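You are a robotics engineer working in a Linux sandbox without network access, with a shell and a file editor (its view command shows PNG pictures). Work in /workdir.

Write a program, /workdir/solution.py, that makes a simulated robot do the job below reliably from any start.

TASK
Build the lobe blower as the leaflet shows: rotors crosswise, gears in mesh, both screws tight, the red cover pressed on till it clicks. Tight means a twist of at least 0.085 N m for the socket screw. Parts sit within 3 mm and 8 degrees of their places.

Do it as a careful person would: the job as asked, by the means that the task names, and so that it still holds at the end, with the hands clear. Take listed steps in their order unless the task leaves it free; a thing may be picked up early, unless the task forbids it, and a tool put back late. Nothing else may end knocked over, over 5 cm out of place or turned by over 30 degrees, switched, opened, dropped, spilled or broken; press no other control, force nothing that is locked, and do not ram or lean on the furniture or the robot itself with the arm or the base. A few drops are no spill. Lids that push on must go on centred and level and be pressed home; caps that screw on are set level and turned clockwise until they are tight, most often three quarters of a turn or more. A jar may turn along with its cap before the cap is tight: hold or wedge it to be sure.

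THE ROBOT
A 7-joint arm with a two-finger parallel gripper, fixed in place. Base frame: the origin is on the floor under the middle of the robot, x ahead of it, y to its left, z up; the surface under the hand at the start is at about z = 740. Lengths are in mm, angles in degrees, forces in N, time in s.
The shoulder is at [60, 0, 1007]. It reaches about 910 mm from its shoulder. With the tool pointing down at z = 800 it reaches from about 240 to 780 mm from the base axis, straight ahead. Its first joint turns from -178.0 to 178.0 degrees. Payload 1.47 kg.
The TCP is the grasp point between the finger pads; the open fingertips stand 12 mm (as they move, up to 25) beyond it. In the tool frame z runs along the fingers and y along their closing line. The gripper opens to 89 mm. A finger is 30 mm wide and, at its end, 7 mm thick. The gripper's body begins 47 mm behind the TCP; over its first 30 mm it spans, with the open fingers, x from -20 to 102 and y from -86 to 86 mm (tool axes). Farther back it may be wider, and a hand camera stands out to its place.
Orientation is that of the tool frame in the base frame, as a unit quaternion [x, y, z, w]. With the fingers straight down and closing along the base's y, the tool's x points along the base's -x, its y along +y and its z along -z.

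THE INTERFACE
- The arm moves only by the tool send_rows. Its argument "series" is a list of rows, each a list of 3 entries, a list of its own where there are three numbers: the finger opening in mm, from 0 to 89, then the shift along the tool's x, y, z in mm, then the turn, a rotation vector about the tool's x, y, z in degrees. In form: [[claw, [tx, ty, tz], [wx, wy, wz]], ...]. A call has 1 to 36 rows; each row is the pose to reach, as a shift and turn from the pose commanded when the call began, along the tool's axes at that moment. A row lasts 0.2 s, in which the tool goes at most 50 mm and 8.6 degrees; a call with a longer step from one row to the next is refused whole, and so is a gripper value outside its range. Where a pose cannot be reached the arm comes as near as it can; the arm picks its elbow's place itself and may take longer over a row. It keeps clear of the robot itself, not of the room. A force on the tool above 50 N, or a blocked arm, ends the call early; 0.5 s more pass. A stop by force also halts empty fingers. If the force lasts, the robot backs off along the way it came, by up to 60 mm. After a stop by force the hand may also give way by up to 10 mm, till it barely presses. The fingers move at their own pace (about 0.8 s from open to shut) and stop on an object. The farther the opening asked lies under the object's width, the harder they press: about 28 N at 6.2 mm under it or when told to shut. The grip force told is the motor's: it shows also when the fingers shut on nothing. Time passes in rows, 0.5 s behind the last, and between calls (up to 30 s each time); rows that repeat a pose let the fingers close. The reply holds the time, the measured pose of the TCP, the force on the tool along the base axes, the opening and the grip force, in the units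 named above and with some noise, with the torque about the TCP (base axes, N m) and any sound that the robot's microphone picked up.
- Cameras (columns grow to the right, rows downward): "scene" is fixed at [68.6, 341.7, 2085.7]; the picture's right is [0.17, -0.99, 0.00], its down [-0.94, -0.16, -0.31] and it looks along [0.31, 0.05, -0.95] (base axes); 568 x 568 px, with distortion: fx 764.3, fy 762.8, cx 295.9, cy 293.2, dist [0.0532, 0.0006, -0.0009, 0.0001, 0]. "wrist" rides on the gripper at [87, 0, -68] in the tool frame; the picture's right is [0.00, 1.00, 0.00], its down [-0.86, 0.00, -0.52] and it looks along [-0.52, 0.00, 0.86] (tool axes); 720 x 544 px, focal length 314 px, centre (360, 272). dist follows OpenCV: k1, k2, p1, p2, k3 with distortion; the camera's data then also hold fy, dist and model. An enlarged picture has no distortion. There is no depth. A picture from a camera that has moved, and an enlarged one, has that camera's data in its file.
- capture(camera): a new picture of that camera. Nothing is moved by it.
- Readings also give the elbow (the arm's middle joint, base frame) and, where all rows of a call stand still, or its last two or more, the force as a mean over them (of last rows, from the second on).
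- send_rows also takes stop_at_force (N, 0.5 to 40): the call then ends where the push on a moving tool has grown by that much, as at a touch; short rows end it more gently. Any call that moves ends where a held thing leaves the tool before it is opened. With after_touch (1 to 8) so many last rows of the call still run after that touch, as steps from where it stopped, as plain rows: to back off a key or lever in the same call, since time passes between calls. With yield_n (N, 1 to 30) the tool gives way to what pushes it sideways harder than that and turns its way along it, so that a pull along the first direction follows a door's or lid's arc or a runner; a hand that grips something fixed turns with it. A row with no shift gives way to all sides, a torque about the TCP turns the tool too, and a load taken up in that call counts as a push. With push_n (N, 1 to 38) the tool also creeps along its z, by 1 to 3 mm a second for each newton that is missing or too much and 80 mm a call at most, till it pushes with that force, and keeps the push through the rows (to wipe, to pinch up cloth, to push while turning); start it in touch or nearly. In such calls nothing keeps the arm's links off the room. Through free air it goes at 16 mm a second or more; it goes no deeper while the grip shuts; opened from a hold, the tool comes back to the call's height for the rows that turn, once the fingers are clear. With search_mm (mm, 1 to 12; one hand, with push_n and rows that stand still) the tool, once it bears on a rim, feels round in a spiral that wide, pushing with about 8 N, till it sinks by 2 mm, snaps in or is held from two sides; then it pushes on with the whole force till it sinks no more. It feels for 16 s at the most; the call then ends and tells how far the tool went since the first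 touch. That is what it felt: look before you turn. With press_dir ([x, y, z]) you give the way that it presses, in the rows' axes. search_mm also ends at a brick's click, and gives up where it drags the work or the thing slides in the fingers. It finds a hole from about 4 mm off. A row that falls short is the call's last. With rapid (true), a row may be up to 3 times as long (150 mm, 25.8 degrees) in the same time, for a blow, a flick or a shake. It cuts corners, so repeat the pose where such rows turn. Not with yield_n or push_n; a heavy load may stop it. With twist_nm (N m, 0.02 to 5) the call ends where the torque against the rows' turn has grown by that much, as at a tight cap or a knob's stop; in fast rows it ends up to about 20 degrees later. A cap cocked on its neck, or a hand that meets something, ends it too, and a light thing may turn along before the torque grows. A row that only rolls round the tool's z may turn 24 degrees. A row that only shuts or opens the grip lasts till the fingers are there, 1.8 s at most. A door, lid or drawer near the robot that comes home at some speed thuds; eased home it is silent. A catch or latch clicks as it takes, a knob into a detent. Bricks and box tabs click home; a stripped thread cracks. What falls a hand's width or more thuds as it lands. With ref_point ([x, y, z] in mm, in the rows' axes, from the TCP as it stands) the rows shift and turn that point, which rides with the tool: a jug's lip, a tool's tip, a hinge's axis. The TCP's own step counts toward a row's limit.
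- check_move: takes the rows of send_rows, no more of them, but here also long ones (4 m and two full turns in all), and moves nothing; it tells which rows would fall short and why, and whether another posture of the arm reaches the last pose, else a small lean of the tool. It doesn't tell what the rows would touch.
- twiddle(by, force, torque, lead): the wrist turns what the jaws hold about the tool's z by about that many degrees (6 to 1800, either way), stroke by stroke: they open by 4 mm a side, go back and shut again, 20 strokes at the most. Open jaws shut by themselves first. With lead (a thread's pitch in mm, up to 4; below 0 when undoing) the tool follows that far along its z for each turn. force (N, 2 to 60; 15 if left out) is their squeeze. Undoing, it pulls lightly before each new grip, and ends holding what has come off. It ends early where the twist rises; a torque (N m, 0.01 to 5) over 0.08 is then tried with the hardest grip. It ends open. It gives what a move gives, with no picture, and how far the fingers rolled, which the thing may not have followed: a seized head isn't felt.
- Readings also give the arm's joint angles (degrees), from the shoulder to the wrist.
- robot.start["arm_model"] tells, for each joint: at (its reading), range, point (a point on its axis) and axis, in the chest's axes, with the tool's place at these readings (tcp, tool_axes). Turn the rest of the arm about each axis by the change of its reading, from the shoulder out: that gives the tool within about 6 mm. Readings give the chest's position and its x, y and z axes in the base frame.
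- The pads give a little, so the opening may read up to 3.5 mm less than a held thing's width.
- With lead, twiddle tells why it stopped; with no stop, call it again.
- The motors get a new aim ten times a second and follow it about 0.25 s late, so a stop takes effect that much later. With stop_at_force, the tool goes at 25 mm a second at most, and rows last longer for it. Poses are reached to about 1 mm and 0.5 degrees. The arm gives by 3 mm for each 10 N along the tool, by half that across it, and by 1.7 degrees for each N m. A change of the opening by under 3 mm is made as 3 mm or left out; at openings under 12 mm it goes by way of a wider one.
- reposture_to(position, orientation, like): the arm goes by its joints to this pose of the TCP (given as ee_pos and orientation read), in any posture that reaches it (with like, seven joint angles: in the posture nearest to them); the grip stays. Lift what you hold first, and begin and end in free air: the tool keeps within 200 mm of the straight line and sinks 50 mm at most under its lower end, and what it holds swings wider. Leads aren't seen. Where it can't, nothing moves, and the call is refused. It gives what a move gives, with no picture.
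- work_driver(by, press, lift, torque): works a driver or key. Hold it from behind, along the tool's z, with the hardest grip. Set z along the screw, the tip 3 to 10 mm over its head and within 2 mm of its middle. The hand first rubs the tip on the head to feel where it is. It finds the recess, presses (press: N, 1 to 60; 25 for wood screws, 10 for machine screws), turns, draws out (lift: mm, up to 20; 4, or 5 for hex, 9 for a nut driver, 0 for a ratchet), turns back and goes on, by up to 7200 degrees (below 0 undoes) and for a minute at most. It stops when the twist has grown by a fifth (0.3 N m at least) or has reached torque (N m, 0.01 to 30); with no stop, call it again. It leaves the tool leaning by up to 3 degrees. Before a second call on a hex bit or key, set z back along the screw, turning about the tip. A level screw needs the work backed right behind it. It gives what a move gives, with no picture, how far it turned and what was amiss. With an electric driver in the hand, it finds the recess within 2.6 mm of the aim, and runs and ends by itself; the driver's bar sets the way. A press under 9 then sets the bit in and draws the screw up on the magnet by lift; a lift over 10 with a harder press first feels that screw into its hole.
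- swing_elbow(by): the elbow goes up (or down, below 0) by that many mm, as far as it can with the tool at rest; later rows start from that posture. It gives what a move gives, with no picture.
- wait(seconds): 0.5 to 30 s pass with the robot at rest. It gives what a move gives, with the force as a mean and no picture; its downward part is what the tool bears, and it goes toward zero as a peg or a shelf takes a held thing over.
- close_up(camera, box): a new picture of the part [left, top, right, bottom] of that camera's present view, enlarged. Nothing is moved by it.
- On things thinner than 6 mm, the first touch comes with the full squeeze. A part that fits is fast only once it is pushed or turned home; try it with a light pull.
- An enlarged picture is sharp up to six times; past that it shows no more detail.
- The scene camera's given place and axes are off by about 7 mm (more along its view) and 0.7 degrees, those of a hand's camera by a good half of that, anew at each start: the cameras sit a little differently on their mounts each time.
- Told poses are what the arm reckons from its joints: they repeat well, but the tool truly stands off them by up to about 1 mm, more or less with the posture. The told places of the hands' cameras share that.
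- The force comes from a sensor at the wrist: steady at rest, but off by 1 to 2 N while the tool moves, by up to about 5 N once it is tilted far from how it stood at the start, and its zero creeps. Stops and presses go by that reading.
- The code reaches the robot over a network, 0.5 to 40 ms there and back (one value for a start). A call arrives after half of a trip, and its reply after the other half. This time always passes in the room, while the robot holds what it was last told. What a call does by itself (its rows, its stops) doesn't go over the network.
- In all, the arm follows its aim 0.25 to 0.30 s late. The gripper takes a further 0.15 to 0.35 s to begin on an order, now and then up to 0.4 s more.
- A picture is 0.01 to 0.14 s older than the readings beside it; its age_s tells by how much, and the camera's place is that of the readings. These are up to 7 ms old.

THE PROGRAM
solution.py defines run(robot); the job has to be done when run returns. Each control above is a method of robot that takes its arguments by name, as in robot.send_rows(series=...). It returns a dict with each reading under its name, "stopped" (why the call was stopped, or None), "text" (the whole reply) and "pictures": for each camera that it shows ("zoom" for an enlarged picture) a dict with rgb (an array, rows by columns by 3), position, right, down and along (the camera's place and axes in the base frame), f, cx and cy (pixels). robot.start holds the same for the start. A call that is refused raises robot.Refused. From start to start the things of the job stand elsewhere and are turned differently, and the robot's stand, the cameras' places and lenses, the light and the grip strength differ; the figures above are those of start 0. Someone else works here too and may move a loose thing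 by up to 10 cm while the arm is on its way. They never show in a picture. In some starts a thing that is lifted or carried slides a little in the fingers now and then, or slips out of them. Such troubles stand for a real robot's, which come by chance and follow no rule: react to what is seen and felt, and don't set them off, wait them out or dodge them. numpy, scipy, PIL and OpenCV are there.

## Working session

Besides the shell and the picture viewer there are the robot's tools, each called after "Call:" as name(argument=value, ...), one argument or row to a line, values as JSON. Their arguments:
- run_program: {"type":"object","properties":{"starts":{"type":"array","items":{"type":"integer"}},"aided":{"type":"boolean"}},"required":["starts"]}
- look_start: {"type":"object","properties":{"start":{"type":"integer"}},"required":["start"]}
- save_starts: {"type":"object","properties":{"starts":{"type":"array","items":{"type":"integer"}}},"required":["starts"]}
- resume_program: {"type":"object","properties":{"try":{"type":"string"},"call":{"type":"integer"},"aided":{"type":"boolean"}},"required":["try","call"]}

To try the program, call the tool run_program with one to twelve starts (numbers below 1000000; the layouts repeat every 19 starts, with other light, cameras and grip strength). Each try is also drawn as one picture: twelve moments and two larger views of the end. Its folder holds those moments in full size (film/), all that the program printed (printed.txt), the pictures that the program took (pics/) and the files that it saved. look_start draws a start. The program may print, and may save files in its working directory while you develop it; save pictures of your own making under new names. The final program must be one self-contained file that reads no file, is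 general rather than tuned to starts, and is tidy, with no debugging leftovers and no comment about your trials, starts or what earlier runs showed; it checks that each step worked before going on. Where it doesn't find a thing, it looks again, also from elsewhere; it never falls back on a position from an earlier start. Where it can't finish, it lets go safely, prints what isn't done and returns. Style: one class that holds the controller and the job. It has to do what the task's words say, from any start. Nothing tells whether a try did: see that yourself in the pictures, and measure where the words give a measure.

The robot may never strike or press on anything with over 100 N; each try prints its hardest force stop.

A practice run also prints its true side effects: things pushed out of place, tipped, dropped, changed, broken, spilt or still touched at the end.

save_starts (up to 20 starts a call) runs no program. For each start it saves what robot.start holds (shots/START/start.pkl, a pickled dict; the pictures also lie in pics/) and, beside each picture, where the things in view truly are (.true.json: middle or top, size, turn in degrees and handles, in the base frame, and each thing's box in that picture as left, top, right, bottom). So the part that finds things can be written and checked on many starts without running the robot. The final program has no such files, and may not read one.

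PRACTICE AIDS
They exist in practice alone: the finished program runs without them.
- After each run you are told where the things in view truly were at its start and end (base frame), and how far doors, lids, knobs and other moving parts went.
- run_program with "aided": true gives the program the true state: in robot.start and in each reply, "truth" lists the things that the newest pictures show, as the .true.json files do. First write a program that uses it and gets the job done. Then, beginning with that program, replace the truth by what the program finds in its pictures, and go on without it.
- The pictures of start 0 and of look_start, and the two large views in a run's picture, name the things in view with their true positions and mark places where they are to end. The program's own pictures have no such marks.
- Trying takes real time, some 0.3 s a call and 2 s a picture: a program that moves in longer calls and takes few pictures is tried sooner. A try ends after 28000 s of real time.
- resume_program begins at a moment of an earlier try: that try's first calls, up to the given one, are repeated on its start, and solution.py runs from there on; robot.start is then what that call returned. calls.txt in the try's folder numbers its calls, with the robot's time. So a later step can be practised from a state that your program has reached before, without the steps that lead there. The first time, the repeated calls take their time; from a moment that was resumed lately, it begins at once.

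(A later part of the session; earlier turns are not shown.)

Call:
run_program(
  starts=[0,20,21,22,23,24,25,26,27,28,29,30],
  aided=true,
)

```text
start 0: the program crashed; ended at 12 s after 25 calls; force stops 0; side effects: none; picture: runs/007_start0/film.png
truly, at the start (base frame, mm): blower base plate middle [445.0, 297.0, 752.0], turned 134.0 degrees; rotor casing middle [272.0, 377.0, 758.0], turned 134.0 degrees; head plate middle [515.0, 123.0, 749.0], turned 152.0 degrees; sealed bearing middle [391.0, 631.0, 747.0], turned -65.0 degrees; sealed bearing middle [144.0, 577.0, 747.0], turned -161.0 degrees; dowel pin middle [375.0, 573.0, 781.0], turned -45.0 degrees; lobe rotor middle [278.0, 555.0, 785.0], turned -110.0 degrees; timing gear middle [610.0, 22.0, 748.0], turned 64.0 degrees; sealed bearing middle [487.0, 647.0, 747.0], turned -121.0 degrees; sealed bearing middle [428.0, 743.0, 747.0], turned 142.0 degrees; dowel pin middle [403.0, 544.0, 781.0], turned -45.0 degrees; lobe rotor middle [322.0, 433.0, 785.0], turned -138.0 degrees; timing gear middle [613.0, 285.0, 748.0], turned 166.0 degrees; socket screw middle [704.0, 258.0, 775.0], turned -45.0 degrees; socket screw middle [732.0, 230.0, 775.0], turned -45.0 degrees; gear cover middle [525.0, 442.0, 759.0], turned 46.0 degrees
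truly, at the end (base frame, mm): blower base plate middle [445.0, 297.0, 752.0], turned 134.0 degrees; rotor casing middle [272.0, 377.0, 758.0], turned 134.0 degrees; head plate middle [515.0, 123.0, 749.0], turned 152.0 degrees; sealed bearing middle [391.0, 631.0, 747.0], turned -65.0 degrees; sealed bearing middle [144.0, 577.0, 747.0], turned -161.0 degrees; dowel pin middle [375.0, 573.0, 781.0], turned -45.0 degrees; lobe rotor middle [278.0, 555.0, 785.0], turned -110.0 degrees; timing gear middle [610.0, 22.0, 748.0], turned 64.0 degrees; sealed bearing middle [487.0, 647.0, 747.0], turned -121.0 degrees; sealed bearing middle [428.0, 743.0, 747.0], turned 142.0 degrees; dowel pin middle [403.0, 544.0, 781.0], turned -45.0 degrees; lobe rotor middle [322.0, 433.0, 785.0], turned -138.0 degrees; timing gear middle [613.0, 285.0, 748.0], turned 166.0 degrees; socket screw middle [704.0, 258.0, 775.0], turned -45.0 degrees; socket screw middle [732.0, 230.0, 775.0], turned -45.0 degrees; gear cover middle [525.0, 442.0, 759.0], turned 46.0 degrees
aim [502.583 417.169 740.   ] 43.306879677371484
Traceback (most recent call last):
  File "solution.py", line 80, in run
    a.post(np.array([60,0,1080])+500*u,down(az+90)); a.cap('sv')
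    ~~~~~~^^^^^^^^^^^^^^^^^^^^^^^^^^^^^^^^^^^^^^^^^
  File "solution.py", line 41, in post
    s.r=s.robot.reposture_to(position=list(map(float,p)),orientation=list(map(float,R.as_quat())),like=list(map(float,q)))
        ~~~~~~~~~~~~~~~~~~~~^^^^^^^^^^^^^^^^^^^^^^^^^^^^^^^^^^^^^^^^^^^^^^^^^^^^^^^^^^^^^^^^^^^^^^^^^^^^^^^^^^^^^^^^^^^^^^
Refused: it found no way there; nothing moved

start 20: the program crashed; ended at 10 s after 25 calls; force stops 0; side effects: none; picture: runs/007_start20/film.png
truly, at the start (base frame, mm): blower base plate middle [458.0, 295.0, 752.0], turned -158.0 degrees; rotor casing middle [421.0, 773.0, 758.0], turned -56.0 degrees; head plate middle [600.0, 386.0, 749.0], turned -62.0 degrees; sealed bearing middle [279.0, 493.0, 747.0], turned 168.0 degrees; sealed bearing middle [357.0, 395.0, 747.0], turned 43.0 degrees; dowel pin middle [375.0, 573.0, 781.0], turned -45.0 degrees; lobe rotor middle [526.0, 526.0, 785.0], turned -18.0 degrees; timing gear middle [717.0, 101.0, 748.0], turned 161.0 degrees; sealed bearing middle [321.0, 437.0, 747.0], turned 123.0 degrees; sealed bearing middle [147.0, 546.0, 747.0], turned -74.0 degrees; dowel pin middle [403.0, 544.0, 781.0], turned -45.0 degrees; lobe rotor middle [220.0, 504.0, 785.0], turned 61.0 degrees; timing gear middle [582.0, 99.0, 748.0], turned 14.0 degrees; socket screw middle [704.0, 258.0, 775.0], turned -45.0 degrees; socket screw middle [732.0, 230.0, 775.0], turned -45.0 degrees; gear cover middle [652.0, 3.0, 759.0], turned -128.0 degrees
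truly, at the end (base frame, mm): blower base plate middle [458.0, 295.0, 752.0], turned -158.0 degrees; rotor casing middle [421.0, 773.0, 758.0], turned -56.0 degrees; head plate middle [600.0, 386.0, 749.0], turned -62.0 degrees; sealed bearing middle [279.0, 493.0, 747.0], turned 168.0 degrees; sealed bearing middle [357.0, 395.0, 747.0], turned 43.0 degrees; dowel pin middle [375.0, 573.0, 781.0], turned -45.0 degrees; lobe rotor middle [526.0, 526.0, 785.0], turned -18.0 degrees; timing gear middle [717.0, 101.0, 748.0], turned 161.0 degrees; sealed bearing middle [321.0, 437.0, 747.0], turned 123.0 degrees; sealed bearing middle [147.0, 546.0, 747.0], turned -74.0 degrees; dowel pin middle [403.0, 544.0, 781.0], turned -45.0 degrees; lobe rotor middle [220.0, 504.0, 785.0], turned 61.0 degrees; timing gear middle [582.0, 99.0, 748.0], turned 14.0 degrees; socket screw middle [704.0, 258.0, 775.0], turned -45.0 degrees; socket screw middle [732.0, 230.0, 775.0], turned -45.0 degrees; gear cover middle [652.0, 3.0, 759.0], turned -128.0 degrees
aim [418.391 327.3   740.   ] 42.40383729650331
Traceback (most recent call last):
  File "solution.py", line 80, in run
    a.post(np.array([60,0,1080])+500*u,down(az+90)); a.cap('sv')
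    ~~~~~~^^^^^^^^^^^^^^^^^^^^^^^^^^^^^^^^^^^^^^^^^
  File "solution.py", line 41, in post
    s.r=s.robot.reposture_to(position=list(map(float,p)),orientation=list(map(float,R.as_quat())),like=list(map(float,q)))
        ~~~~~~~~~~~~~~~~~~~~^^^^^^^^^^^^^^^^^^^^^^^^^^^^^^^^^^^^^^^^^^^^^^^^^^^^^^^^^^^^^^^^^^^^^^^^^^^^^^^^^^^^^^^^^^^^^^
Refused: it found no way there; nothing moved

start 21: the program crashed; ended at 12 s after 25 calls; force stops 0; side effects: none; picture: runs/007_start21/film.png
truly, at the start (base frame, mm): blower base plate middle [449.0, 283.0, 752.0], turned -108.0 degrees; rotor casing middle [244.0, 398.0, 758.0], turned -62.0 degrees; head plate middle [607.0, -51.0, 749.0], turned 9.0 degrees; sealed bearing middle [365.0, 377.0, 747.0], turned -45.0 degrees; sealed bearing middle [317.0, 199.0, 747.0], turned 147.0 degrees; dowel pin middle [339.0, 467.0, 781.0], turned -45.0 degrees; lobe rotor middle [53.0, 542.0, 785.0], turned 12.0 degrees; timing gear middle [637.0, 91.0, 748.0], turned 32.0 degrees; sealed bearing middle [101.0, 417.0, 747.0], turned -97.0 degrees; sealed bearing middle [169.0, 506.0, 747.0], turned -146.0 degrees; dowel pin middle [368.0, 438.0, 781.0], turned -45.0 degrees; lobe rotor middle [292.0, 635.0, 785.0], turned -122.0 degrees; timing gear middle [755.0, -77.0, 748.0], turned -166.0 degrees; socket screw middle [668.0, 152.0, 775.0], turned -45.0 degrees; socket screw middle [697.0, 124.0, 775.0], turned -45.0 degrees; gear cover middle [521.0, 61.0, 759.0], turned 119.0 degrees
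truly, at the end (base frame, mm): blower base plate middle [449.0, 283.0, 752.0], turned -108.0 degrees; rotor casing middle [244.0, 398.0, 758.0], turned -62.0 degrees; head plate middle [607.0, -51.0, 749.0], turned 9.0 degrees; sealed bearing middle [317.0, 199.0, 747.0], turned 147.0 degrees; dowel pin middle [339.0, 467.0, 781.0], turned -45.0 degrees; lobe rotor middle [53.0, 542.0, 785.0], turned 12.0 degrees; timing gear middle [637.0, 91.0, 748.0], turned 32.0 degrees; sealed bearing middle [101.0, 417.0, 747.0], turned -97.0 degrees; sealed bearing middle [169.0, 506.0, 747.0], turned -146.0 degrees; dowel pin middle [368.0, 438.0, 781.0], turned -45.0 degrees; lobe rotor middle [292.0, 635.0, 785.0], turned -122.0 degrees; timing gear middle [755.0, -77.0, 748.0], turned -166.0 degrees; socket screw middle [668.0, 152.0, 775.0], turned -45.0 degrees; socket screw middle [697.0, 124.0, 775.0], turned -45.0 degrees; gear cover middle [521.0, 61.0, 759.0], turned 119.0 degrees
aim [393.915 313.262 740.   ] 43.172172634887
Traceback (most recent call last):
  File "solution.py", line 80, in run
    a.post(np.array([60,0,1080])+500*u,down(az+90)); a.cap('sv')
    ~~~~~~^^^^^^^^^^^^^^^^^^^^^^^^^^^^^^^^^^^^^^^^^
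  File "solution.py", line 41, in post
    s.r=s.robot.reposture_to(position=list(map(float,p)),orientation=list(map(float,R.as_quat())),like=list(map(float,q)))
        ~~~~~~~~~~~~~~~~~~~~^^^^^^^^^^^^^^^^^^^^^^^^^^^^^^^^^^^^^^^^^^^^^^^^^^^^^^^^^^^^^^^^^^^^^^^^^^^^^^^^^^^^^^^^^^^^^^
Refused: it found no way there; nothing moved

start 22: the program crashed; ended at 13 s after 25 calls; force stops 0; side effects: none; picture: runs/007_start22/film.png
truly, at the start (base frame, mm): blower base plate middle [504.0, 224.0, 752.0], turned -46.0 degrees; rotor casing middle [376.0, 324.0, 758.0], turned 79.0 degrees; head plate middle [745.0, -123.0, 749.0], turned 102.0 degrees; sealed bearing middle [249.0, 625.0, 747.0], turned 146.0 degrees; sealed bearing middle [172.0, 510.0, 747.0], turned -94.0 degrees; dowel pin middle [410.0, 467.0, 781.0], turned -45.0 degrees; lobe rotor middle [168.0, 417.0, 785.0], turned 96.0 degrees; timing gear middle [551.0, 50.0, 748.0], turned 83.0 degrees; sealed bearing middle [227.0, 328.0, 747.0], turned -39.0 degrees; sealed bearing middle [274.0, 354.0, 747.0], turned 125.0 degrees; dowel pin middle [438.0, 438.0, 781.0], turned -45.0 degrees; lobe rotor middle [348.0, 645.0, 785.0], turned 2.0 degrees; timing gear middle [673.0, -42.0, 748.0], turned -163.0 degrees; socket screw middle [739.0, 152.0, 775.0], turned -45.0 degrees; socket screw middle [767.0, 124.0, 775.0], turned -45.0 degrees; gear cover middle [566.0, 394.0, 759.0], turned -94.0 degrees
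truly, at the end (base frame, mm): blower base plate middle [504.0, 224.0, 752.0], turned -46.0 degrees; rotor casing middle [376.0, 324.0, 758.0], turned 79.0 degrees; head plate middle [745.0, -123.0, 749.0], turned 102.0 degrees; sealed bearing middle [249.0, 625.0, 747.0], turned 146.0 degrees; sealed bearing middle [172.0, 510.0, 747.0], turned -94.0 degrees; dowel pin middle [410.0, 467.0, 781.0], turned -45.0 degrees; lobe rotor middle [168.0, 417.0, 785.0], turned 96.0 degrees; timing gear middle [551.0, 50.0, 748.0], turned 83.0 degrees; sealed bearing middle [227.0, 328.0, 747.0], turned -39.0 degrees; sealed bearing middle [274.0, 354.0, 747.0], turned 125.0 degrees; dowel pin middle [438.0, 438.0, 781.0], turned -45.0 degrees; lobe rotor middle [348.0, 645.0, 785.0], turned 2.0 degrees; timing gear middle [673.0, -42.0, 748.0], turned -163.0 degrees; socket screw middle [739.0, 152.0, 775.0], turned -45.0 degrees; socket screw middle [767.0, 124.0, 775.0], turned -45.0 degrees; gear cover middle [566.0, 394.0, 759.0], turned -94.0 degrees
aim [480.472 207.685 740.   ] 26.286324923757252
Traceback (most recent call last):
  File "solution.py", line 80, in run
    a.post(np.array([60,0,1080])+500*u,down(az+90)); a.cap('sv')
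    ~~~~~~^^^^^^^^^^^^^^^^^^^^^^^^^^^^^^^^^^^^^^^^^
  File "solution.py", line 41, in post
    s.r=s.robot.reposture_to(position=list(map(float,p)),orientation=list(map(float,R.as_quat())),like=list(map(float,q)))
        ~~~~~~~~~~~~~~~~~~~~^^^^^^^^^^^^^^^^^^^^^^^^^^^^^^^^^^^^^^^^^^^^^^^^^^^^^^^^^^^^^^^^^^^^^^^^^^^^^^^^^^^^^^^^^^^^^^
Refused: it found no way there; nothing moved

start 23: the program ran to its end; ended at 55 s after 69 calls; force stops 0; side effects: none; picture: runs/007_start23/film.png
truly, at the start (base frame, mm): blower base plate middle [469.0, -6.0, 752.0], turned 96.0 degrees; rotor casing middle [388.0, 214.0, 758.0], turned 23.0 degrees; head plate middle [314.0, -200.0, 749.0], turned -119.0 degrees; sealed bearing middle [321.0, 363.0, 747.0], turned 109.0 degrees; sealed bearing middle [412.0, 328.0, 747.0], turned 135.0 degrees; dowel pin middle [520.0, 240.0, 781.0], turned -90.0 degrees; lobe rotor middle [295.0, 313.0, 785.0], turned 165.0 degrees; timing gear middle [501.0, -139.0, 748.0], turned 76.0 degrees; sealed bearing middle [648.0, 308.0, 747.0], turned -14.0 degrees; sealed bearing middle [337.0, 34.0, 747.0], turned -80.0 degrees; dowel pin middle [520.0, 200.0, 781.0], turned -90.0 degrees; lobe rotor middle [645.0, 377.0, 785.0], turned 46.0 degrees; timing gear middle [290.0, -47.0, 748.0], turned -92.0 degrees; socket screw middle [530.0, -215.0, 775.0], turned -90.0 degrees; socket screw middle [530.0, -255.0, 775.0], turned -90.0 degrees; gear cover middle [453.0, -320.0, 759.0], turned 92.0 degrees
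truly, at the end (base frame, mm): blower base plate middle [469.0, -6.0, 752.0], turned 96.0 degrees; rotor casing middle [388.0, 214.0, 758.0], turned 23.0 degrees; head plate middle [314.0, -200.0, 749.0], turned -119.0 degrees; sealed bearing middle [321.0, 363.0, 747.0], turned 109.0 degrees; sealed bearing middle [412.0, 328.0, 747.0], turned 135.0 degrees; dowel pin middle [520.0, 240.0, 781.0], turned -90.0 degrees; lobe rotor middle [295.0, 313.0, 785.0], turned 165.0 degrees; timing gear middle [501.0, -139.0, 748.0], turned 76.0 degrees; sealed bearing middle [648.0, 308.0, 747.0], turned -14.0 degrees; sealed bearing middle [337.0, 34.0, 747.0], turned -80.0 degrees; dowel pin middle [520.0, 200.0, 781.0], turned -90.0 degrees; lobe rotor middle [645.0, 377.0, 785.0], turned 46.0 degrees; timing gear middle [290.0, -47.0, 748.0], turned -92.0 degrees; socket screw middle [530.0, -215.0, 775.0], turned -90.0 degrees; gear cover middle [453.0, -320.0, 759.0], turned 92.0 degrees; leaflet middle [708.0, -21.0, 873.0], turned -89.0 degrees
0.7, 0.5]
[0.1, 0, 0] [-0.2  0.3  0.4] [32.4, -6.8, -4.4, 136.0, -0.9, 50.7, 0.5]
[0.1, 0, 0] [-0.3  0.3  0.4] [32.4, -6.8, -4.4, 136.0, -0.9, 50.7, 0.5]
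[0.1, 0, 0] [-0.4  0.3  0.4] [32.4, -6.8, -4.4, 136.0, -0.9, 50.7, 0.5]
[0.1, 0, 0] [-0.5  0.3  0.4] [32.4, -6.8, -4.4, 136.0, -0.9, 50.7, 0.5]
[0.1, 0, 0] [-0.6  0.3  0.4] [32.4, -6.8, -4.4, 136.0, -0.9, 50.7, 0.5]
[0.1, 0, 0] [0.4 0.9 0.7] [32.4, -6.6, -4.4, 135.8, -0.9, 50.8, 0.5]
[0.1, 0, 0] [0.3 0.8 0.7] [32.4, -6.6, -4.4, 135.8, -0.9, 50.8, 0.5]
[-0.1, 0, 0] [0.4 0.8 0.7] [32.4, -6.6, -4.4, 135.8, -0.9, 50.8, 0.5]
[-0.1, 0, 0] [0.5 0.8 0.7] [32.4, -6.6, -4.4, 135.8, -0.9, 50.8, 0.5]
[-0.1, 0, 0] [0.6 0.8 0.7] [32.4, -6.6, -4.4, 135.8, -0.9, 50.8, 0.5]
[-0.1, 0, 0] [0.7 0.8 0.7] [32.4, -6.6, -4.4, 135.8, -0.9, 50.8, 0.5]
[-0.1, 0, 0] [-0.1  0.2  0.5] [32.4, -6.8, -4.4, 136.1, -0.9, 50.7, 0.5]
[-0.1, 0, 0] [-0.   0.2  0.6] [32.4, -6.8, -4.4, 136.0, -0.9, 50.7, 0.5]
[-0.1, 0, 0] [0.1 0.2 0.6] [32.4, -6.8, -4.4, 136.0, -0.9, 50.7, 0.5]
[-0.1, 0, 0] [0.2 0.2 0.6] [32.4, -6.8, -4.4, 136.0, -0.9, 50.7, 0.5]
[-0.1, 0, 0] [0.3 0.2 0.6] [32.4, -6.8, -4.4, 136.0, -0.9, 50.7, 0.5]
[-0.1, 0, 0] [0.4 0.2 0.6] [32.4, -6.8, -4.4, 136.0, -0.9, 50.7, 0.5]
[-0.1, 0, 0] [0.5 0.2 0.6] [32.4, -6.8, -4.4, 136.0, -0.9, 50.7, 0.5]
[-0.1, 0, 0] [0.6 0.2 0.6] [32.4, -6.8, -4.4, 136.0, -0.9, 50.7, 0.5]
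[0, 0.25, 0] [0.2  1.05 0.4 ] [32.4, -6.8, -4.3, 136.1, -0.9, 50.7, 0.7]
[0, 0.25, 0] [0.3 0.8 0.5] [32.4, -6.8, -4.3, 136.1, -0.9, 50.7, 0.7]
[0, 0.25, 0] [0.3  0.55 0.4 ] [32.4, -6.8, -4.3, 136.1, -0.9, 50.7, 0.7]
[0, 0.25, 0] [0.3 0.3 0.4] [32.4, -6.8, -4.3, 136.1, -0.9, 50.7, 0.7]
[0, 0.25, 0] [0.3  0.05 0.5 ] [32.4, -6.8, -4.3, 136.1, -0.9, 50.7, 0.7]
[0, 0.25, 0] [-0.5  0.7  0.3] [32.5, -6.8, -4.2, 136.1, -0.9, 50.7, 0.8]
[0, 0.25, 0] [-0.5   0.35  0.3 ] [32.5, -6.8, -4.2, 136.1, -0.9, 50.7, 0.8]
[0, 0.25, 0] [-0.5  0.1  0.3] [32.5, -6.8, -4.2, 136.1, -0.9, 50.7, 0.8]
[0, 0, -1] [0.  0.4 0. ] [32.5, -6.6, -4.2, 136.1, -0.9, 50.5, 0.8]
[0, 0, -1] [ 0.   0.2 -0.1] [32.5, -6.5, -4.2, 136.2, -0.9, 50.3, 0.8]
[0, 0, -1] [-0.1  0.2 -0.1] [32.5, -6.4, -4.2, 136.3, -0.9, 50.1, 0.8]
[0, 0, -1] [-0.2  0.2 -0.1] [32.5, -6.3, -4.2, 136.4, -0.9, 49.9, 0.8]
[0, 0, -1] [-0.3  0.3 -0.3] [32.5, -6.2, -4.2, 136.5, -0.8, 49.8, 0.8]
[0, 0, -1] [-0.3  0.2 -0.1] [32.4, -6.1, -4.2, 136.5, -0.8, 49.6, 0.8]
[0, 0, -1] [-0.5  0.3 -0.4] [32.4, -6.0, -4.2, 136.6, -0.8, 49.4, 0.8]
[0, 0, -1] [-0.2  0.3 -0.3] [32.4, -5.9, -4.2, 136.7, -0.8, 49.2, 0.7]

start 24: the program crashed; ended at 12 s after 25 calls; force stops 0; side effects: none; picture: runs/007_start24/film.png
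truly, at the start (base frame, mm): blower base plate middle [457.0, 210.0, 752.0], turned 26.0 degrees; rotor casing middle [264.0, 379.0, 758.0], turned 28.0 degrees; head plate middle [671.0, -82.0, 749.0], turned 43.0 degrees; sealed bearing middle [324.0, 614.0, 747.0], turned -56.0 degrees; sealed bearing middle [374.0, 352.0, 747.0], turned 28.0 degrees; dowel pin middle [304.0, 502.0, 781.0], turned -45.0 degrees; lobe rotor middle [378.0, 511.0, 785.0], turned -101.0 degrees; timing gear middle [522.0, 30.0, 748.0], turned -178.0 degrees; sealed bearing middle [194.0, 303.0, 747.0], turned -169.0 degrees; sealed bearing middle [122.0, 464.0, 747.0], turned 66.0 degrees; dowel pin middle [332.0, 474.0, 781.0], turned -45.0 degrees; lobe rotor middle [313.0, 263.0, 785.0], turned 164.0 degrees; timing gear middle [566.0, 118.0, 748.0], turned -154.0 degrees; socket screw middle [633.0, 187.0, 775.0], turned -45.0 degrees; socket screw middle [661.0, 159.0, 775.0], turned -45.0 degrees; gear cover middle [333.0, 112.0, 759.0], turned 117.0 degrees
truly, at the end (base frame, mm): blower base plate middle [457.0, 210.0, 752.0], turned 26.0 degrees; rotor casing middle [264.0, 379.0, 758.0], turned 28.0 degrees; head plate middle [671.0, -82.0, 749.0], turned 43.0 degrees; sealed bearing middle [324.0, 614.0, 747.0], turned -56.0 degrees; sealed bearing middle [374.0, 352.0, 747.0], turned 28.0 degrees; dowel pin middle [304.0, 502.0, 781.0], turned -45.0 degrees; lobe rotor middle [378.0, 511.0, 785.0], turned -101.0 degrees; timing gear middle [522.0, 30.0, 748.0], turned -178.0 degrees; sealed bearing middle [194.0, 303.0, 747.0], turned -169.0 degrees; sealed bearing middle [122.0, 464.0, 747.0], turned 66.0 degrees; dowel pin middle [332.0, 474.0, 781.0], turned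 -45.0 degrees; lobe rotor middle [313.0, 263.0, 785.0], turned 164.0 degrees; timing gear middle [566.0, 118.0, 748.0], turned -154.0 degrees; socket screw middle [633.0, 187.0, 775.0], turned -45.0 degrees; socket screw middle [661.0, 159.0, 775.0], turned -45.0 degrees; gear cover middle [333.0, 112.0, 759.0], turned 117.0 degrees
aim [468.669 312.41  740.   ] 37.396411374898236
Traceback (most recent call last):
  File "solution.py", line 80, in run
    a.post(np.array([60,0,1080])+500*u,down(az+90)); a.cap('sv')
    ~~~~~~^^^^^^^^^^^^^^^^^^^^^^^^^^^^^^^^^^^^^^^^^
  File "solution.py", line 41, in post
    s.r=s.robot.reposture_to(position=list(map(float,p)),orientation=list(map(float,R.as_quat())),like=list(map(float,q)))
        ~~~~~~~~~~~~~~~~~~~~^^^^^^^^^^^^^^^^^^^^^^^^^^^^^^^^^^^^^^^^^^^^^^^^^^^^^^^^^^^^^^^^^^^^^^^^^^^^^^^^^^^^^^^^^^^^^^
Refused: it found no way there; nothing moved

start 25: the program crashed; ended at 10 s after 21 calls; force stops 0; side effects: none; picture: runs/007_start25/film.png
truly, at the start (base frame, mm): blower base plate middle [323.0, 340.0, 752.0], turned -137.0 degrees; rotor casing middle [122.0, 336.0, 758.0], turned 135.0 degrees; head plate middle [551.0, 380.0, 749.0], turned 28.0 degrees; sealed bearing middle [100.0, 457.0, 747.0], turned 136.0 degrees; sealed bearing middle [124.0, 562.0, 747.0], turned -38.0 degrees; dowel pin middle [269.0, 537.0, 781.0], turned -45.0 degrees; lobe rotor middle [185.0, 442.0, 785.0], turned -38.0 degrees; timing gear middle [742.0, 41.0, 748.0], turned -115.0 degrees; sealed bearing middle [100.0, 744.0, 747.0], turned -95.0 degrees; sealed bearing middle [161.0, 524.0, 747.0], turned 82.0 degrees; dowel pin middle [297.0, 509.0, 781.0], turned -45.0 degrees; lobe rotor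 middle [491.0, 459.0, 785.0], turned 79.0 degrees; timing gear middle [448.0, 37.0, 748.0], turned -9.0 degrees; socket screw middle [598.0, 223.0, 775.0], turned -45.0 degrees; socket screw middle [626.0, 194.0, 775.0], turned -45.0 degrees; gear cover middle [421.0, 148.0, 759.0], turned 103.0 degrees
truly, at the end (base frame, mm): blower base plate middle [323.0, 340.0, 752.0], turned -137.0 degrees; rotor casing middle [122.0, 336.0, 758.0], turned 135.0 degrees; head plate middle [551.0, 380.0, 749.0], turned 28.0 degrees; sealed bearing middle [100.0, 457.0, 747.0], turned 136.0 degrees; sealed bearing middle [124.0, 562.0, 747.0], turned -38.0 degrees; dowel pin middle [269.0, 537.0, 781.0], turned -45.0 degrees; lobe rotor middle [185.0, 442.0, 785.0], turned -38.0 degrees; timing gear middle [742.0, 41.0, 748.0], turned -115.0 degrees; sealed bearing middle [100.0, 744.0, 747.0], turned -95.0 degrees; sealed bearing middle [161.0, 524.0, 747.0], turned 82.0 degrees; dowel pin middle [297.0, 509.0, 781.0], turned -45.0 degrees; lobe rotor middle [491.0, 459.0, 785.0], turned 79.0 degrees; timing gear middle [448.0, 37.0, 748.0], turned -9.0 degrees; socket screw middle [598.0, 223.0, 775.0], turned -45.0 degrees; socket screw middle [626.0, 194.0, 775.0], turned -45.0 degrees; gear cover middle [421.0, 148.0, 759.0], turned 103.0 degrees
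aim [328.618 359.961 740.   ] 53.268123957688715
Traceback (most recent call last):
  File "solution.py", line 80, in run
    a.post(np.array([60,0,1080])+500*u,down(az+90)); a.cap('sv')
    ~~~~~~^^^^^^^^^^^^^^^^^^^^^^^^^^^^^^^^^^^^^^^^^
  File "solution.py", line 41, in post
    s.r=s.robot.reposture_to(position=list(map(float,p)),orientation=list(map(float,R.as_quat())),like=list(map(float,q)))
        ~~~~~~~~~~~~~~~~~~~~^^^^^^^^^^^^^^^^^^^^^^^^^^^^^^^^^^^^^^^^^^^^^^^^^^^^^^^^^^^^^^^^^^^^^^^^^^^^^^^^^^^^^^^^^^^^^^
Refused: it found no way there; nothing moved

start 26: the program crashed; ended at 12 s after 25 calls; force stops 0; side effects: none; picture: runs/007_start26/film.png
truly, at the start (base frame, mm): blower base plate middle [504.0, 306.0, 752.0], turned 70.0 degrees; rotor casing middle [270.0, 318.0, 758.0], turned -125.0 degrees; head plate middle [354.0, 176.0, 749.0], turned 8.0 degrees; sealed bearing middle [315.0, 571.0, 747.0], turned 56.0 degrees; sealed bearing middle [91.0, 447.0, 747.0], turned 88.0 degrees; dowel pin middle [304.0, 502.0, 781.0], turned -45.0 degrees; lobe rotor middle [430.0, 432.0, 785.0], turned -20.0 degrees; timing gear middle [484.0, 91.0, 748.0], turned 113.0 degrees; sealed bearing middle [239.0, 204.0, 747.0], turned -92.0 degrees; sealed bearing middle [68.0, 617.0, 747.0], turned -125.0 degrees; dowel pin middle [332.0, 474.0, 781.0], turned -45.0 degrees; lobe rotor middle [367.0, 642.0, 785.0], turned 165.0 degrees; timing gear middle [660.0, -154.0, 748.0], turned -48.0 degrees; socket screw middle [633.0, 187.0, 775.0], turned -45.0 degrees; socket screw middle [661.0, 159.0, 775.0], turned -45.0 degrees; gear cover middle [528.0, 10.0, 759.0], turned -131.0 degrees
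truly, at the end (base frame, mm): blower base plate middle [504.0, 306.0, 752.0], turned 70.0 degrees; rotor casing middle [270.0, 318.0, 758.0], turned -125.0 degrees; head plate middle [354.0, 176.0, 749.0], turned 8.0 degrees; sealed bearing middle [315.0, 571.0, 747.0], turned 56.0 degrees; sealed bearing middle [91.0, 447.0, 747.0], turned 88.0 degrees; dowel pin middle [304.0, 502.0, 781.0], turned -45.0 degrees; lobe rotor middle [430.0, 432.0, 785.0], turned -20.0 degrees; timing gear middle [484.0, 91.0, 748.0], turned 113.0 degrees; sealed bearing middle [239.0, 204.0, 747.0], turned -92.0 degrees; sealed bearing middle [68.0, 617.0, 747.0], turned -125.0 degrees; dowel pin middle [332.0, 474.0, 781.0], turned -45.0 degrees; lobe rotor middle [367.0, 642.0, 785.0], turned 165.0 degrees; gear cover middle [528.0, 10.0, 759.0], turned -131.0 degrees
aim [388.31  334.299 740.   ] 45.51784749463776
Traceback (most recent call last):
  File "solution.py", line 80, in run
    a.post(np.array([60,0,1080])+500*u,down(az+90)); a.cap('sv')
    ~~~~~~^^^^^^^^^^^^^^^^^^^^^^^^^^^^^^^^^^^^^^^^^
  File "solution.py", line 41, in post
    s.r=s.robot.reposture_to(position=list(map(float,p)),orientation=list(map(float,R.as_quat())),like=list(map(float,q)))
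        ~~~~~~~~~~~~~~~~~~~~^^^^^^^^^^^^^^^^^^^^^^^^^^^^^^^^^^^^^^^^^^^^^^^^^^^^^^^^^^^^^^^^^^^^^^^^^^^^^^^^^^^^^^^^^^^^^^
Refused: it found no way there; nothing moved

start 27: the program crashed; ended at 12 s after 25 calls; force stops 0; side effects: none; picture: runs/007_start27/film.png
truly, at the start (base frame, mm): blower base plate middle [437.0, 336.0, 752.0], turned 42.0 degrees; rotor casing middle [264.0, 412.0, 758.0], turned -48.0 degrees; head plate middle [591.0, 196.0, 749.0], turned 53.0 degrees; sealed bearing middle [338.0, 434.0, 747.0], turned -5.0 degrees; sealed bearing middle [143.0, 518.0, 747.0], turned -123.0 degrees; dowel pin middle [375.0, 573.0, 781.0], turned -45.0 degrees; lobe rotor middle [228.0, 612.0, 785.0], turned 62.0 degrees; timing gear middle [721.0, 318.0, 748.0], turned -17.0 degrees; sealed bearing middle [283.0, 765.0, 747.0], turned -131.0 degrees; sealed bearing middle [163.0, 458.0, 747.0], turned -19.0 degrees; dowel pin middle [403.0, 544.0, 781.0], turned -45.0 degrees; lobe rotor middle [498.0, 466.0, 785.0], turned -130.0 degrees; timing gear middle [522.0, 87.0, 748.0], turned 158.0 degrees; socket screw middle [704.0, 258.0, 775.0], turned -45.0 degrees; socket screw middle [732.0, 230.0, 775.0], turned -45.0 degrees; gear cover middle [717.0, 99.0, 759.0], turned 51.0 degrees
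truly, at the end (base frame, mm): blower base plate middle [437.0, 336.0, 752.0], turned 42.0 degrees; rotor casing middle [264.0, 412.0, 758.0], turned -48.0 degrees; head plate middle [591.0, 196.0, 749.0], turned 53.0 degrees; sealed bearing middle [338.0, 434.0, 747.0], turned -5.0 degrees; sealed bearing middle [143.0, 518.0, 747.0], turned -123.0 degrees; dowel pin middle [375.0, 573.0, 781.0], turned -45.0 degrees; lobe rotor middle [228.0, 612.0, 785.0], turned 62.0 degrees; timing gear middle [721.0, 318.0, 748.0], turned -17.0 degrees; sealed bearing middle [283.0, 765.0, 747.0], turned -131.0 degrees; sealed bearing middle [163.0, 458.0, 747.0], turned -19.0 degrees; dowel pin middle [403.0, 544.0, 781.0], turned -45.0 degrees; lobe rotor middle [498.0, 466.0, 785.0], turned -130.0 degrees; timing gear middle [522.0, 87.0, 748.0], turned 158.0 degrees; socket screw middle [704.0, 258.0, 775.0], turned -45.0 degrees; socket screw middle [732.0, 230.0, 775.0], turned -45.0 degrees; gear cover middle [717.0, 99.0, 759.0], turned 51.0 degrees
aim [390.483 284.674 740.   ] 40.741212922029206
Traceback (most recent call last):
  File "solution.py", line 80, in run
    a.post(np.array([60,0,1080])+500*u,down(az+90)); a.cap('sv')
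    ~~~~~~^^^^^^^^^^^^^^^^^^^^^^^^^^^^^^^^^^^^^^^^^
  File "solution.py", line 41, in post
    s.r=s.robot.reposture_to(position=list(map(float,p)),orientation=list(map(float,R.as_quat())),like=list(map(float,q)))
        ~~~~~~~~~~~~~~~~~~~~^^^^^^^^^^^^^^^^^^^^^^^^^^^^^^^^^^^^^^^^^^^^^^^^^^^^^^^^^^^^^^^^^^^^^^^^^^^^^^^^^^^^^^^^^^^^^^
Refused: it found no way there; nothing moved

start 28: the program crashed; ended at 11 s after 25 calls; force stops 0; side effects: none; picture: runs/007_start28/film.png
truly, at the start (base frame, mm): blower base plate middle [429.0, 187.0, 752.0], turned 41.0 degrees; rotor casing middle [242.0, 290.0, 758.0], turned -63.0 degrees; head plate middle [525.0, 29.0, 749.0], turned -35.0 degrees; sealed bearing middle [220.0, 491.0, 747.0], turned -145.0 degrees; sealed bearing middle [316.0, 623.0, 747.0], turned 162.0 degrees; dowel pin middle [339.0, 467.0, 781.0], turned -45.0 degrees; lobe rotor middle [448.0, 369.0, 785.0], turned 116.0 degrees; timing gear middle [576.0, -98.0, 748.0], turned 167.0 degrees; sealed bearing middle [200.0, 404.0, 747.0], turned -13.0 degrees; sealed bearing middle [402.0, 348.0, 747.0], turned 147.0 degrees; dowel pin middle [368.0, 438.0, 781.0], turned -45.0 degrees; lobe rotor middle [132.0, 468.0, 785.0], turned -150.0 degrees; timing gear middle [636.0, 257.0, 748.0], turned -23.0 degrees; socket screw middle [668.0, 152.0, 775.0], turned -45.0 degrees; socket screw middle [697.0, 124.0, 775.0], turned -45.0 degrees; gear cover middle [626.0, 69.0, 759.0], turned -42.0 degrees
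truly, at the end (base frame, mm): blower base plate middle [429.0, 187.0, 752.0], turned 41.0 degrees; rotor casing middle [242.0, 290.0, 758.0], turned -63.0 degrees; head plate middle [525.0, 29.0, 749.0], turned -35.0 degrees; sealed bearing middle [220.0, 491.0, 747.0], turned -145.0 degrees; sealed bearing middle [316.0, 623.0, 747.0], turned 162.0 degrees; dowel pin middle [339.0, 467.0, 781.0], turned -45.0 degrees; lobe rotor middle [448.0, 369.0, 785.0], turned 116.0 degrees; timing gear middle [576.0, -98.0, 748.0], turned 167.0 degrees; sealed bearing middle [200.0, 404.0, 747.0], turned -13.0 degrees; sealed bearing middle [402.0, 348.0, 747.0], turned 147.0 degrees; dowel pin middle [368.0, 438.0, 781.0], turned -45.0 degrees; lobe rotor middle [132.0, 468.0, 785.0], turned -150.0 degrees; timing gear middle [636.0, 257.0, 748.0], turned -23.0 degrees; socket screw middle [668.0, 152.0, 775.0], turned -45.0 degrees; socket screw middle [697.0, 124.0, 775.0], turned -45.0 degrees; gear cover middle [626.0, 69.0, 759.0], turned -42.0 degrees
aim [418.992 306.192 740.   ] 40.46157887761897
Traceback (most recent call last):
  File "solution.py", line 80, in run
    a.post(np.array([60,0,1080])+500*u,down(az+90)); a.cap('sv')
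    ~~~~~~^^^^^^^^^^^^^^^^^^^^^^^^^^^^^^^^^^^^^^^^^
  File "solution.py", line 41, in post
    s.r=s.robot.reposture_to(position=list(map(float,p)),orientation=list(map(float,R.as_quat())),like=list(map(float,q)))
        ~~~~~~~~~~~~~~~~~~~~^^^^^^^^^^^^^^^^^^^^^^^^^^^^^^^^^^^^^^^^^^^^^^^^^^^^^^^^^^^^^^^^^^^^^^^^^^^^^^^^^^^^^^^^^^^^^^
Refused: it found no way there; nothing moved

start 29: the program crashed; ended at 10 s after 25 calls; force stops 0; side effects: none; picture: runs/007_start29/film.png
truly, at the start (base frame, mm): blower base plate middle [396.0, 397.0, 752.0], turned 138.0 degrees; rotor casing middle [167.0, 374.0, 758.0], turned -170.0 degrees; head plate middle [436.0, 100.0, 749.0], turned -140.0 degrees; sealed bearing middle [56.0, 429.0, 747.0], turned 105.0 degrees; sealed bearing middle [148.0, 529.0, 747.0], turned 157.0 degrees; dowel pin middle [269.0, 537.0, 781.0], turned -45.0 degrees; lobe rotor middle [269.0, 323.0, 785.0], turned 178.0 degrees; timing gear middle [325.0, 292.0, 748.0], turned -118.0 degrees; sealed bearing middle [90.0, 570.0, 747.0], turned 41.0 degrees; sealed bearing middle [47.0, 501.0, 747.0], turned 116.0 degrees; dowel pin middle [297.0, 509.0, 781.0], turned -45.0 degrees; lobe rotor middle [336.0, 594.0, 785.0], turned 121.0 degrees; timing gear middle [664.0, 20.0, 748.0], turned -72.0 degrees; socket screw middle [598.0, 223.0, 775.0], turned -45.0 degrees; socket screw middle [626.0, 194.0, 775.0], turned -45.0 degrees; gear cover middle [500.0, 268.0, 759.0], turned -39.0 degrees
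truly, at the end (base frame, mm): blower base plate middle [396.0, 397.0, 752.0], turned 138.0 degrees; rotor casing middle [167.0, 374.0, 758.0], turned -170.0 degrees; head plate middle [436.0, 100.0, 749.0], turned -140.0 degrees; sealed bearing middle [56.0, 429.0, 747.0], turned 105.0 degrees; sealed bearing middle [148.0, 529.0, 747.0], turned 157.0 degrees; dowel pin middle [269.0, 537.0, 781.0], turned -45.0 degrees; lobe rotor middle [269.0, 323.0, 785.0], turned 178.0 degrees; timing gear middle [325.0, 292.0, 748.0], turned -118.0 degrees; sealed bearing middle [90.0, 570.0, 747.0], turned 41.0 degrees; sealed bearing middle [47.0, 501.0, 747.0], turned 116.0 degrees; dowel pin middle [297.0, 509.0, 781.0], turned -45.0 degrees; lobe rotor middle [336.0, 594.0, 785.0], turned 121.0 degrees; timing gear middle [664.0, 20.0, 748.0], turned -72.0 degrees; socket screw middle [598.0, 223.0, 775.0], turned -45.0 degrees; socket screw middle [626.0, 194.0, 775.0], turned -45.0 degrees; gear cover middle [500.0, 268.0, 759.0], turned -39.0 degrees
aim [429.598 329.34  740.   ] 41.7035106362117
Traceback (most recent call last):
  File "solution.py", line 80, in run
    a.post(np.array([60,0,1080])+500*u,down(az+90)); a.cap('sv')
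    ~~~~~~^^^^^^^^^^^^^^^^^^^^^^^^^^^^^^^^^^^^^^^^^
  File "solution.py", line 41, in post
    s.r=s.robot.reposture_to(position=list(map(float,p)),orientation=list(map(float,R.as_quat())),like=list(map(float,q)))
        ~~~~~~~~~~~~~~~~~~~~^^^^^^^^^^^^^^^^^^^^^^^^^^^^^^^^^^^^^^^^^^^^^^^^^^^^^^^^^^^^^^^^^^^^^^^^^^^^^^^^^^^^^^^^^^^^^^
Refused: it found no way there; nothing moved

start 30: the program crashed; ended at 11 s after 21 calls; force stops 0; side effects: none; picture: runs/007_start30/film.png
truly, at the start (base frame, mm): blower base plate middle [495.0, 351.0, 752.0], turned 129.0 degrees; rotor casing middle [336.0, 442.0, 758.0], turned 74.0 degrees; head plate middle [407.0, 181.0, 749.0], turned -124.0 degrees; sealed bearing middle [307.0, 287.0, 747.0], turned 77.0 degrees; sealed bearing middle [271.0, 253.0, 747.0], turned -63.0 degrees; dowel pin middle [233.0, 573.0, 781.0], turned -45.0 degrees; lobe rotor middle [158.0, 550.0, 785.0], turned 29.0 degrees; timing gear middle [469.0, 9.0, 748.0], turned -167.0 degrees; sealed bearing middle [-34.0, 587.0, 747.0], turned 98.0 degrees; sealed bearing middle [214.0, 303.0, 747.0], turned 6.0 degrees; dowel pin middle [262.0, 544.0, 781.0], turned -45.0 degrees; lobe rotor middle [104.0, 606.0, 785.0], turned 158.0 degrees; timing gear middle [518.0, 138.0, 748.0], turned -90.0 degrees; socket screw middle [562.0, 258.0, 775.0], turned -45.0 degrees; socket screw middle [590.0, 230.0, 775.0], turned -45.0 degrees; gear cover middle [692.0, 109.0, 759.0], turned -147.0 degrees
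truly, at the end (base frame, mm): blower base plate middle [495.0, 351.0, 752.0], turned 129.0 degrees; rotor casing middle [336.0, 442.0, 758.0], turned 74.0 degrees; head plate middle [407.0, 181.0, 749.0], turned -124.0 degrees; sealed bearing middle [307.0, 287.0, 747.0], turned 77.0 degrees; sealed bearing middle [271.0, 253.0, 747.0], turned -63.0 degrees; dowel pin middle [233.0, 573.0, 781.0], turned -45.0 degrees; lobe rotor middle [158.0, 550.0, 785.0], turned 29.0 degrees; timing gear middle [469.0, 9.0, 748.0], turned -167.0 degrees; sealed bearing middle [-34.0, 587.0, 747.0], turned 98.0 degrees; sealed bearing middle [214.0, 303.0, 747.0], turned 6.0 degrees; dowel pin middle [262.0, 544.0, 781.0], turned -45.0 degrees; lobe rotor middle [104.0, 606.0, 785.0], turned 158.0 degrees; timing gear middle [518.0, 138.0, 748.0], turned -90.0 degrees; socket screw middle [562.0, 258.0, 775.0], turned -45.0 degrees; socket screw middle [590.0, 230.0, 775.0], turned -45.0 degrees; gear cover middle [692.0, 109.0, 759.0], turned -147.0 degrees
aim [329.054 339.808 740.   ] 51.62842996960296
Traceback (most recent call last):
  File "solution.py", line 80, in run
    a.post(np.array([60,0,1080])+500*u,down(az+90)); a.cap('sv')
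    ~~~~~~^^^^^^^^^^^^^^^^^^^^^^^^^^^^^^^^^^^^^^^^^
  File "solution.py", line 41, in post
    s.r=s.robot.reposture_to(position=list(map(float,p)),orientation=list(map(float,R.as_quat())),like=list(map(float,q)))
        ~~~~~~~~~~~~~~~~~~~~^^^^^^^^^^^^^^^^^^^^^^^^^^^^^^^^^^^^^^^^^^^^^^^^^^^^^^^^^^^^^^^^^^^^^^^^^^^^^^^^^^^^^^^^^^^^^^
Refused: it found no way there; nothing moved
```

```bash
cd /workdir; ls runs; cat runs/007_start0/printed.txt
```

```text
002_start5
003_start5
004_start5
005_start5
006_start5
007_start0
007_start20
007_start21
007_start22
007_start23
007_start24
007_start25
007_start26
007_start27
007_start28
007_start29
007_start30
aim [502.583 417.169 740.   ] 43.306879677371484
Traceback (most recent call last):
  File "solution.py", line 80, in run
    a.post(np.array([60,0,1080])+500*u,down(az+90)); a.cap('sv')
    ~~~~~~^^^^^^^^^^^^^^^^^^^^^^^^^^^^^^^^^^^^^^^^^
  File "solution.py", line 41, in post
    s.r=s.robot.reposture_to(position=list(map(float,p)),orientation=list(map(float,R.as_quat())),like=list(map(float,q)))
        ~~~~~~~~~~~~~~~~~~~~^^^^^^^^^^^^^^^^^^^^^^^^^^^^^^^^^^^^^^^^^^^^^^^^^^^^^^^^^^^^^^^^^^^^^^^^^^^^^^^^^^^^^^^^^^^^^^
Refused: it found no way there; nothing moved
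```

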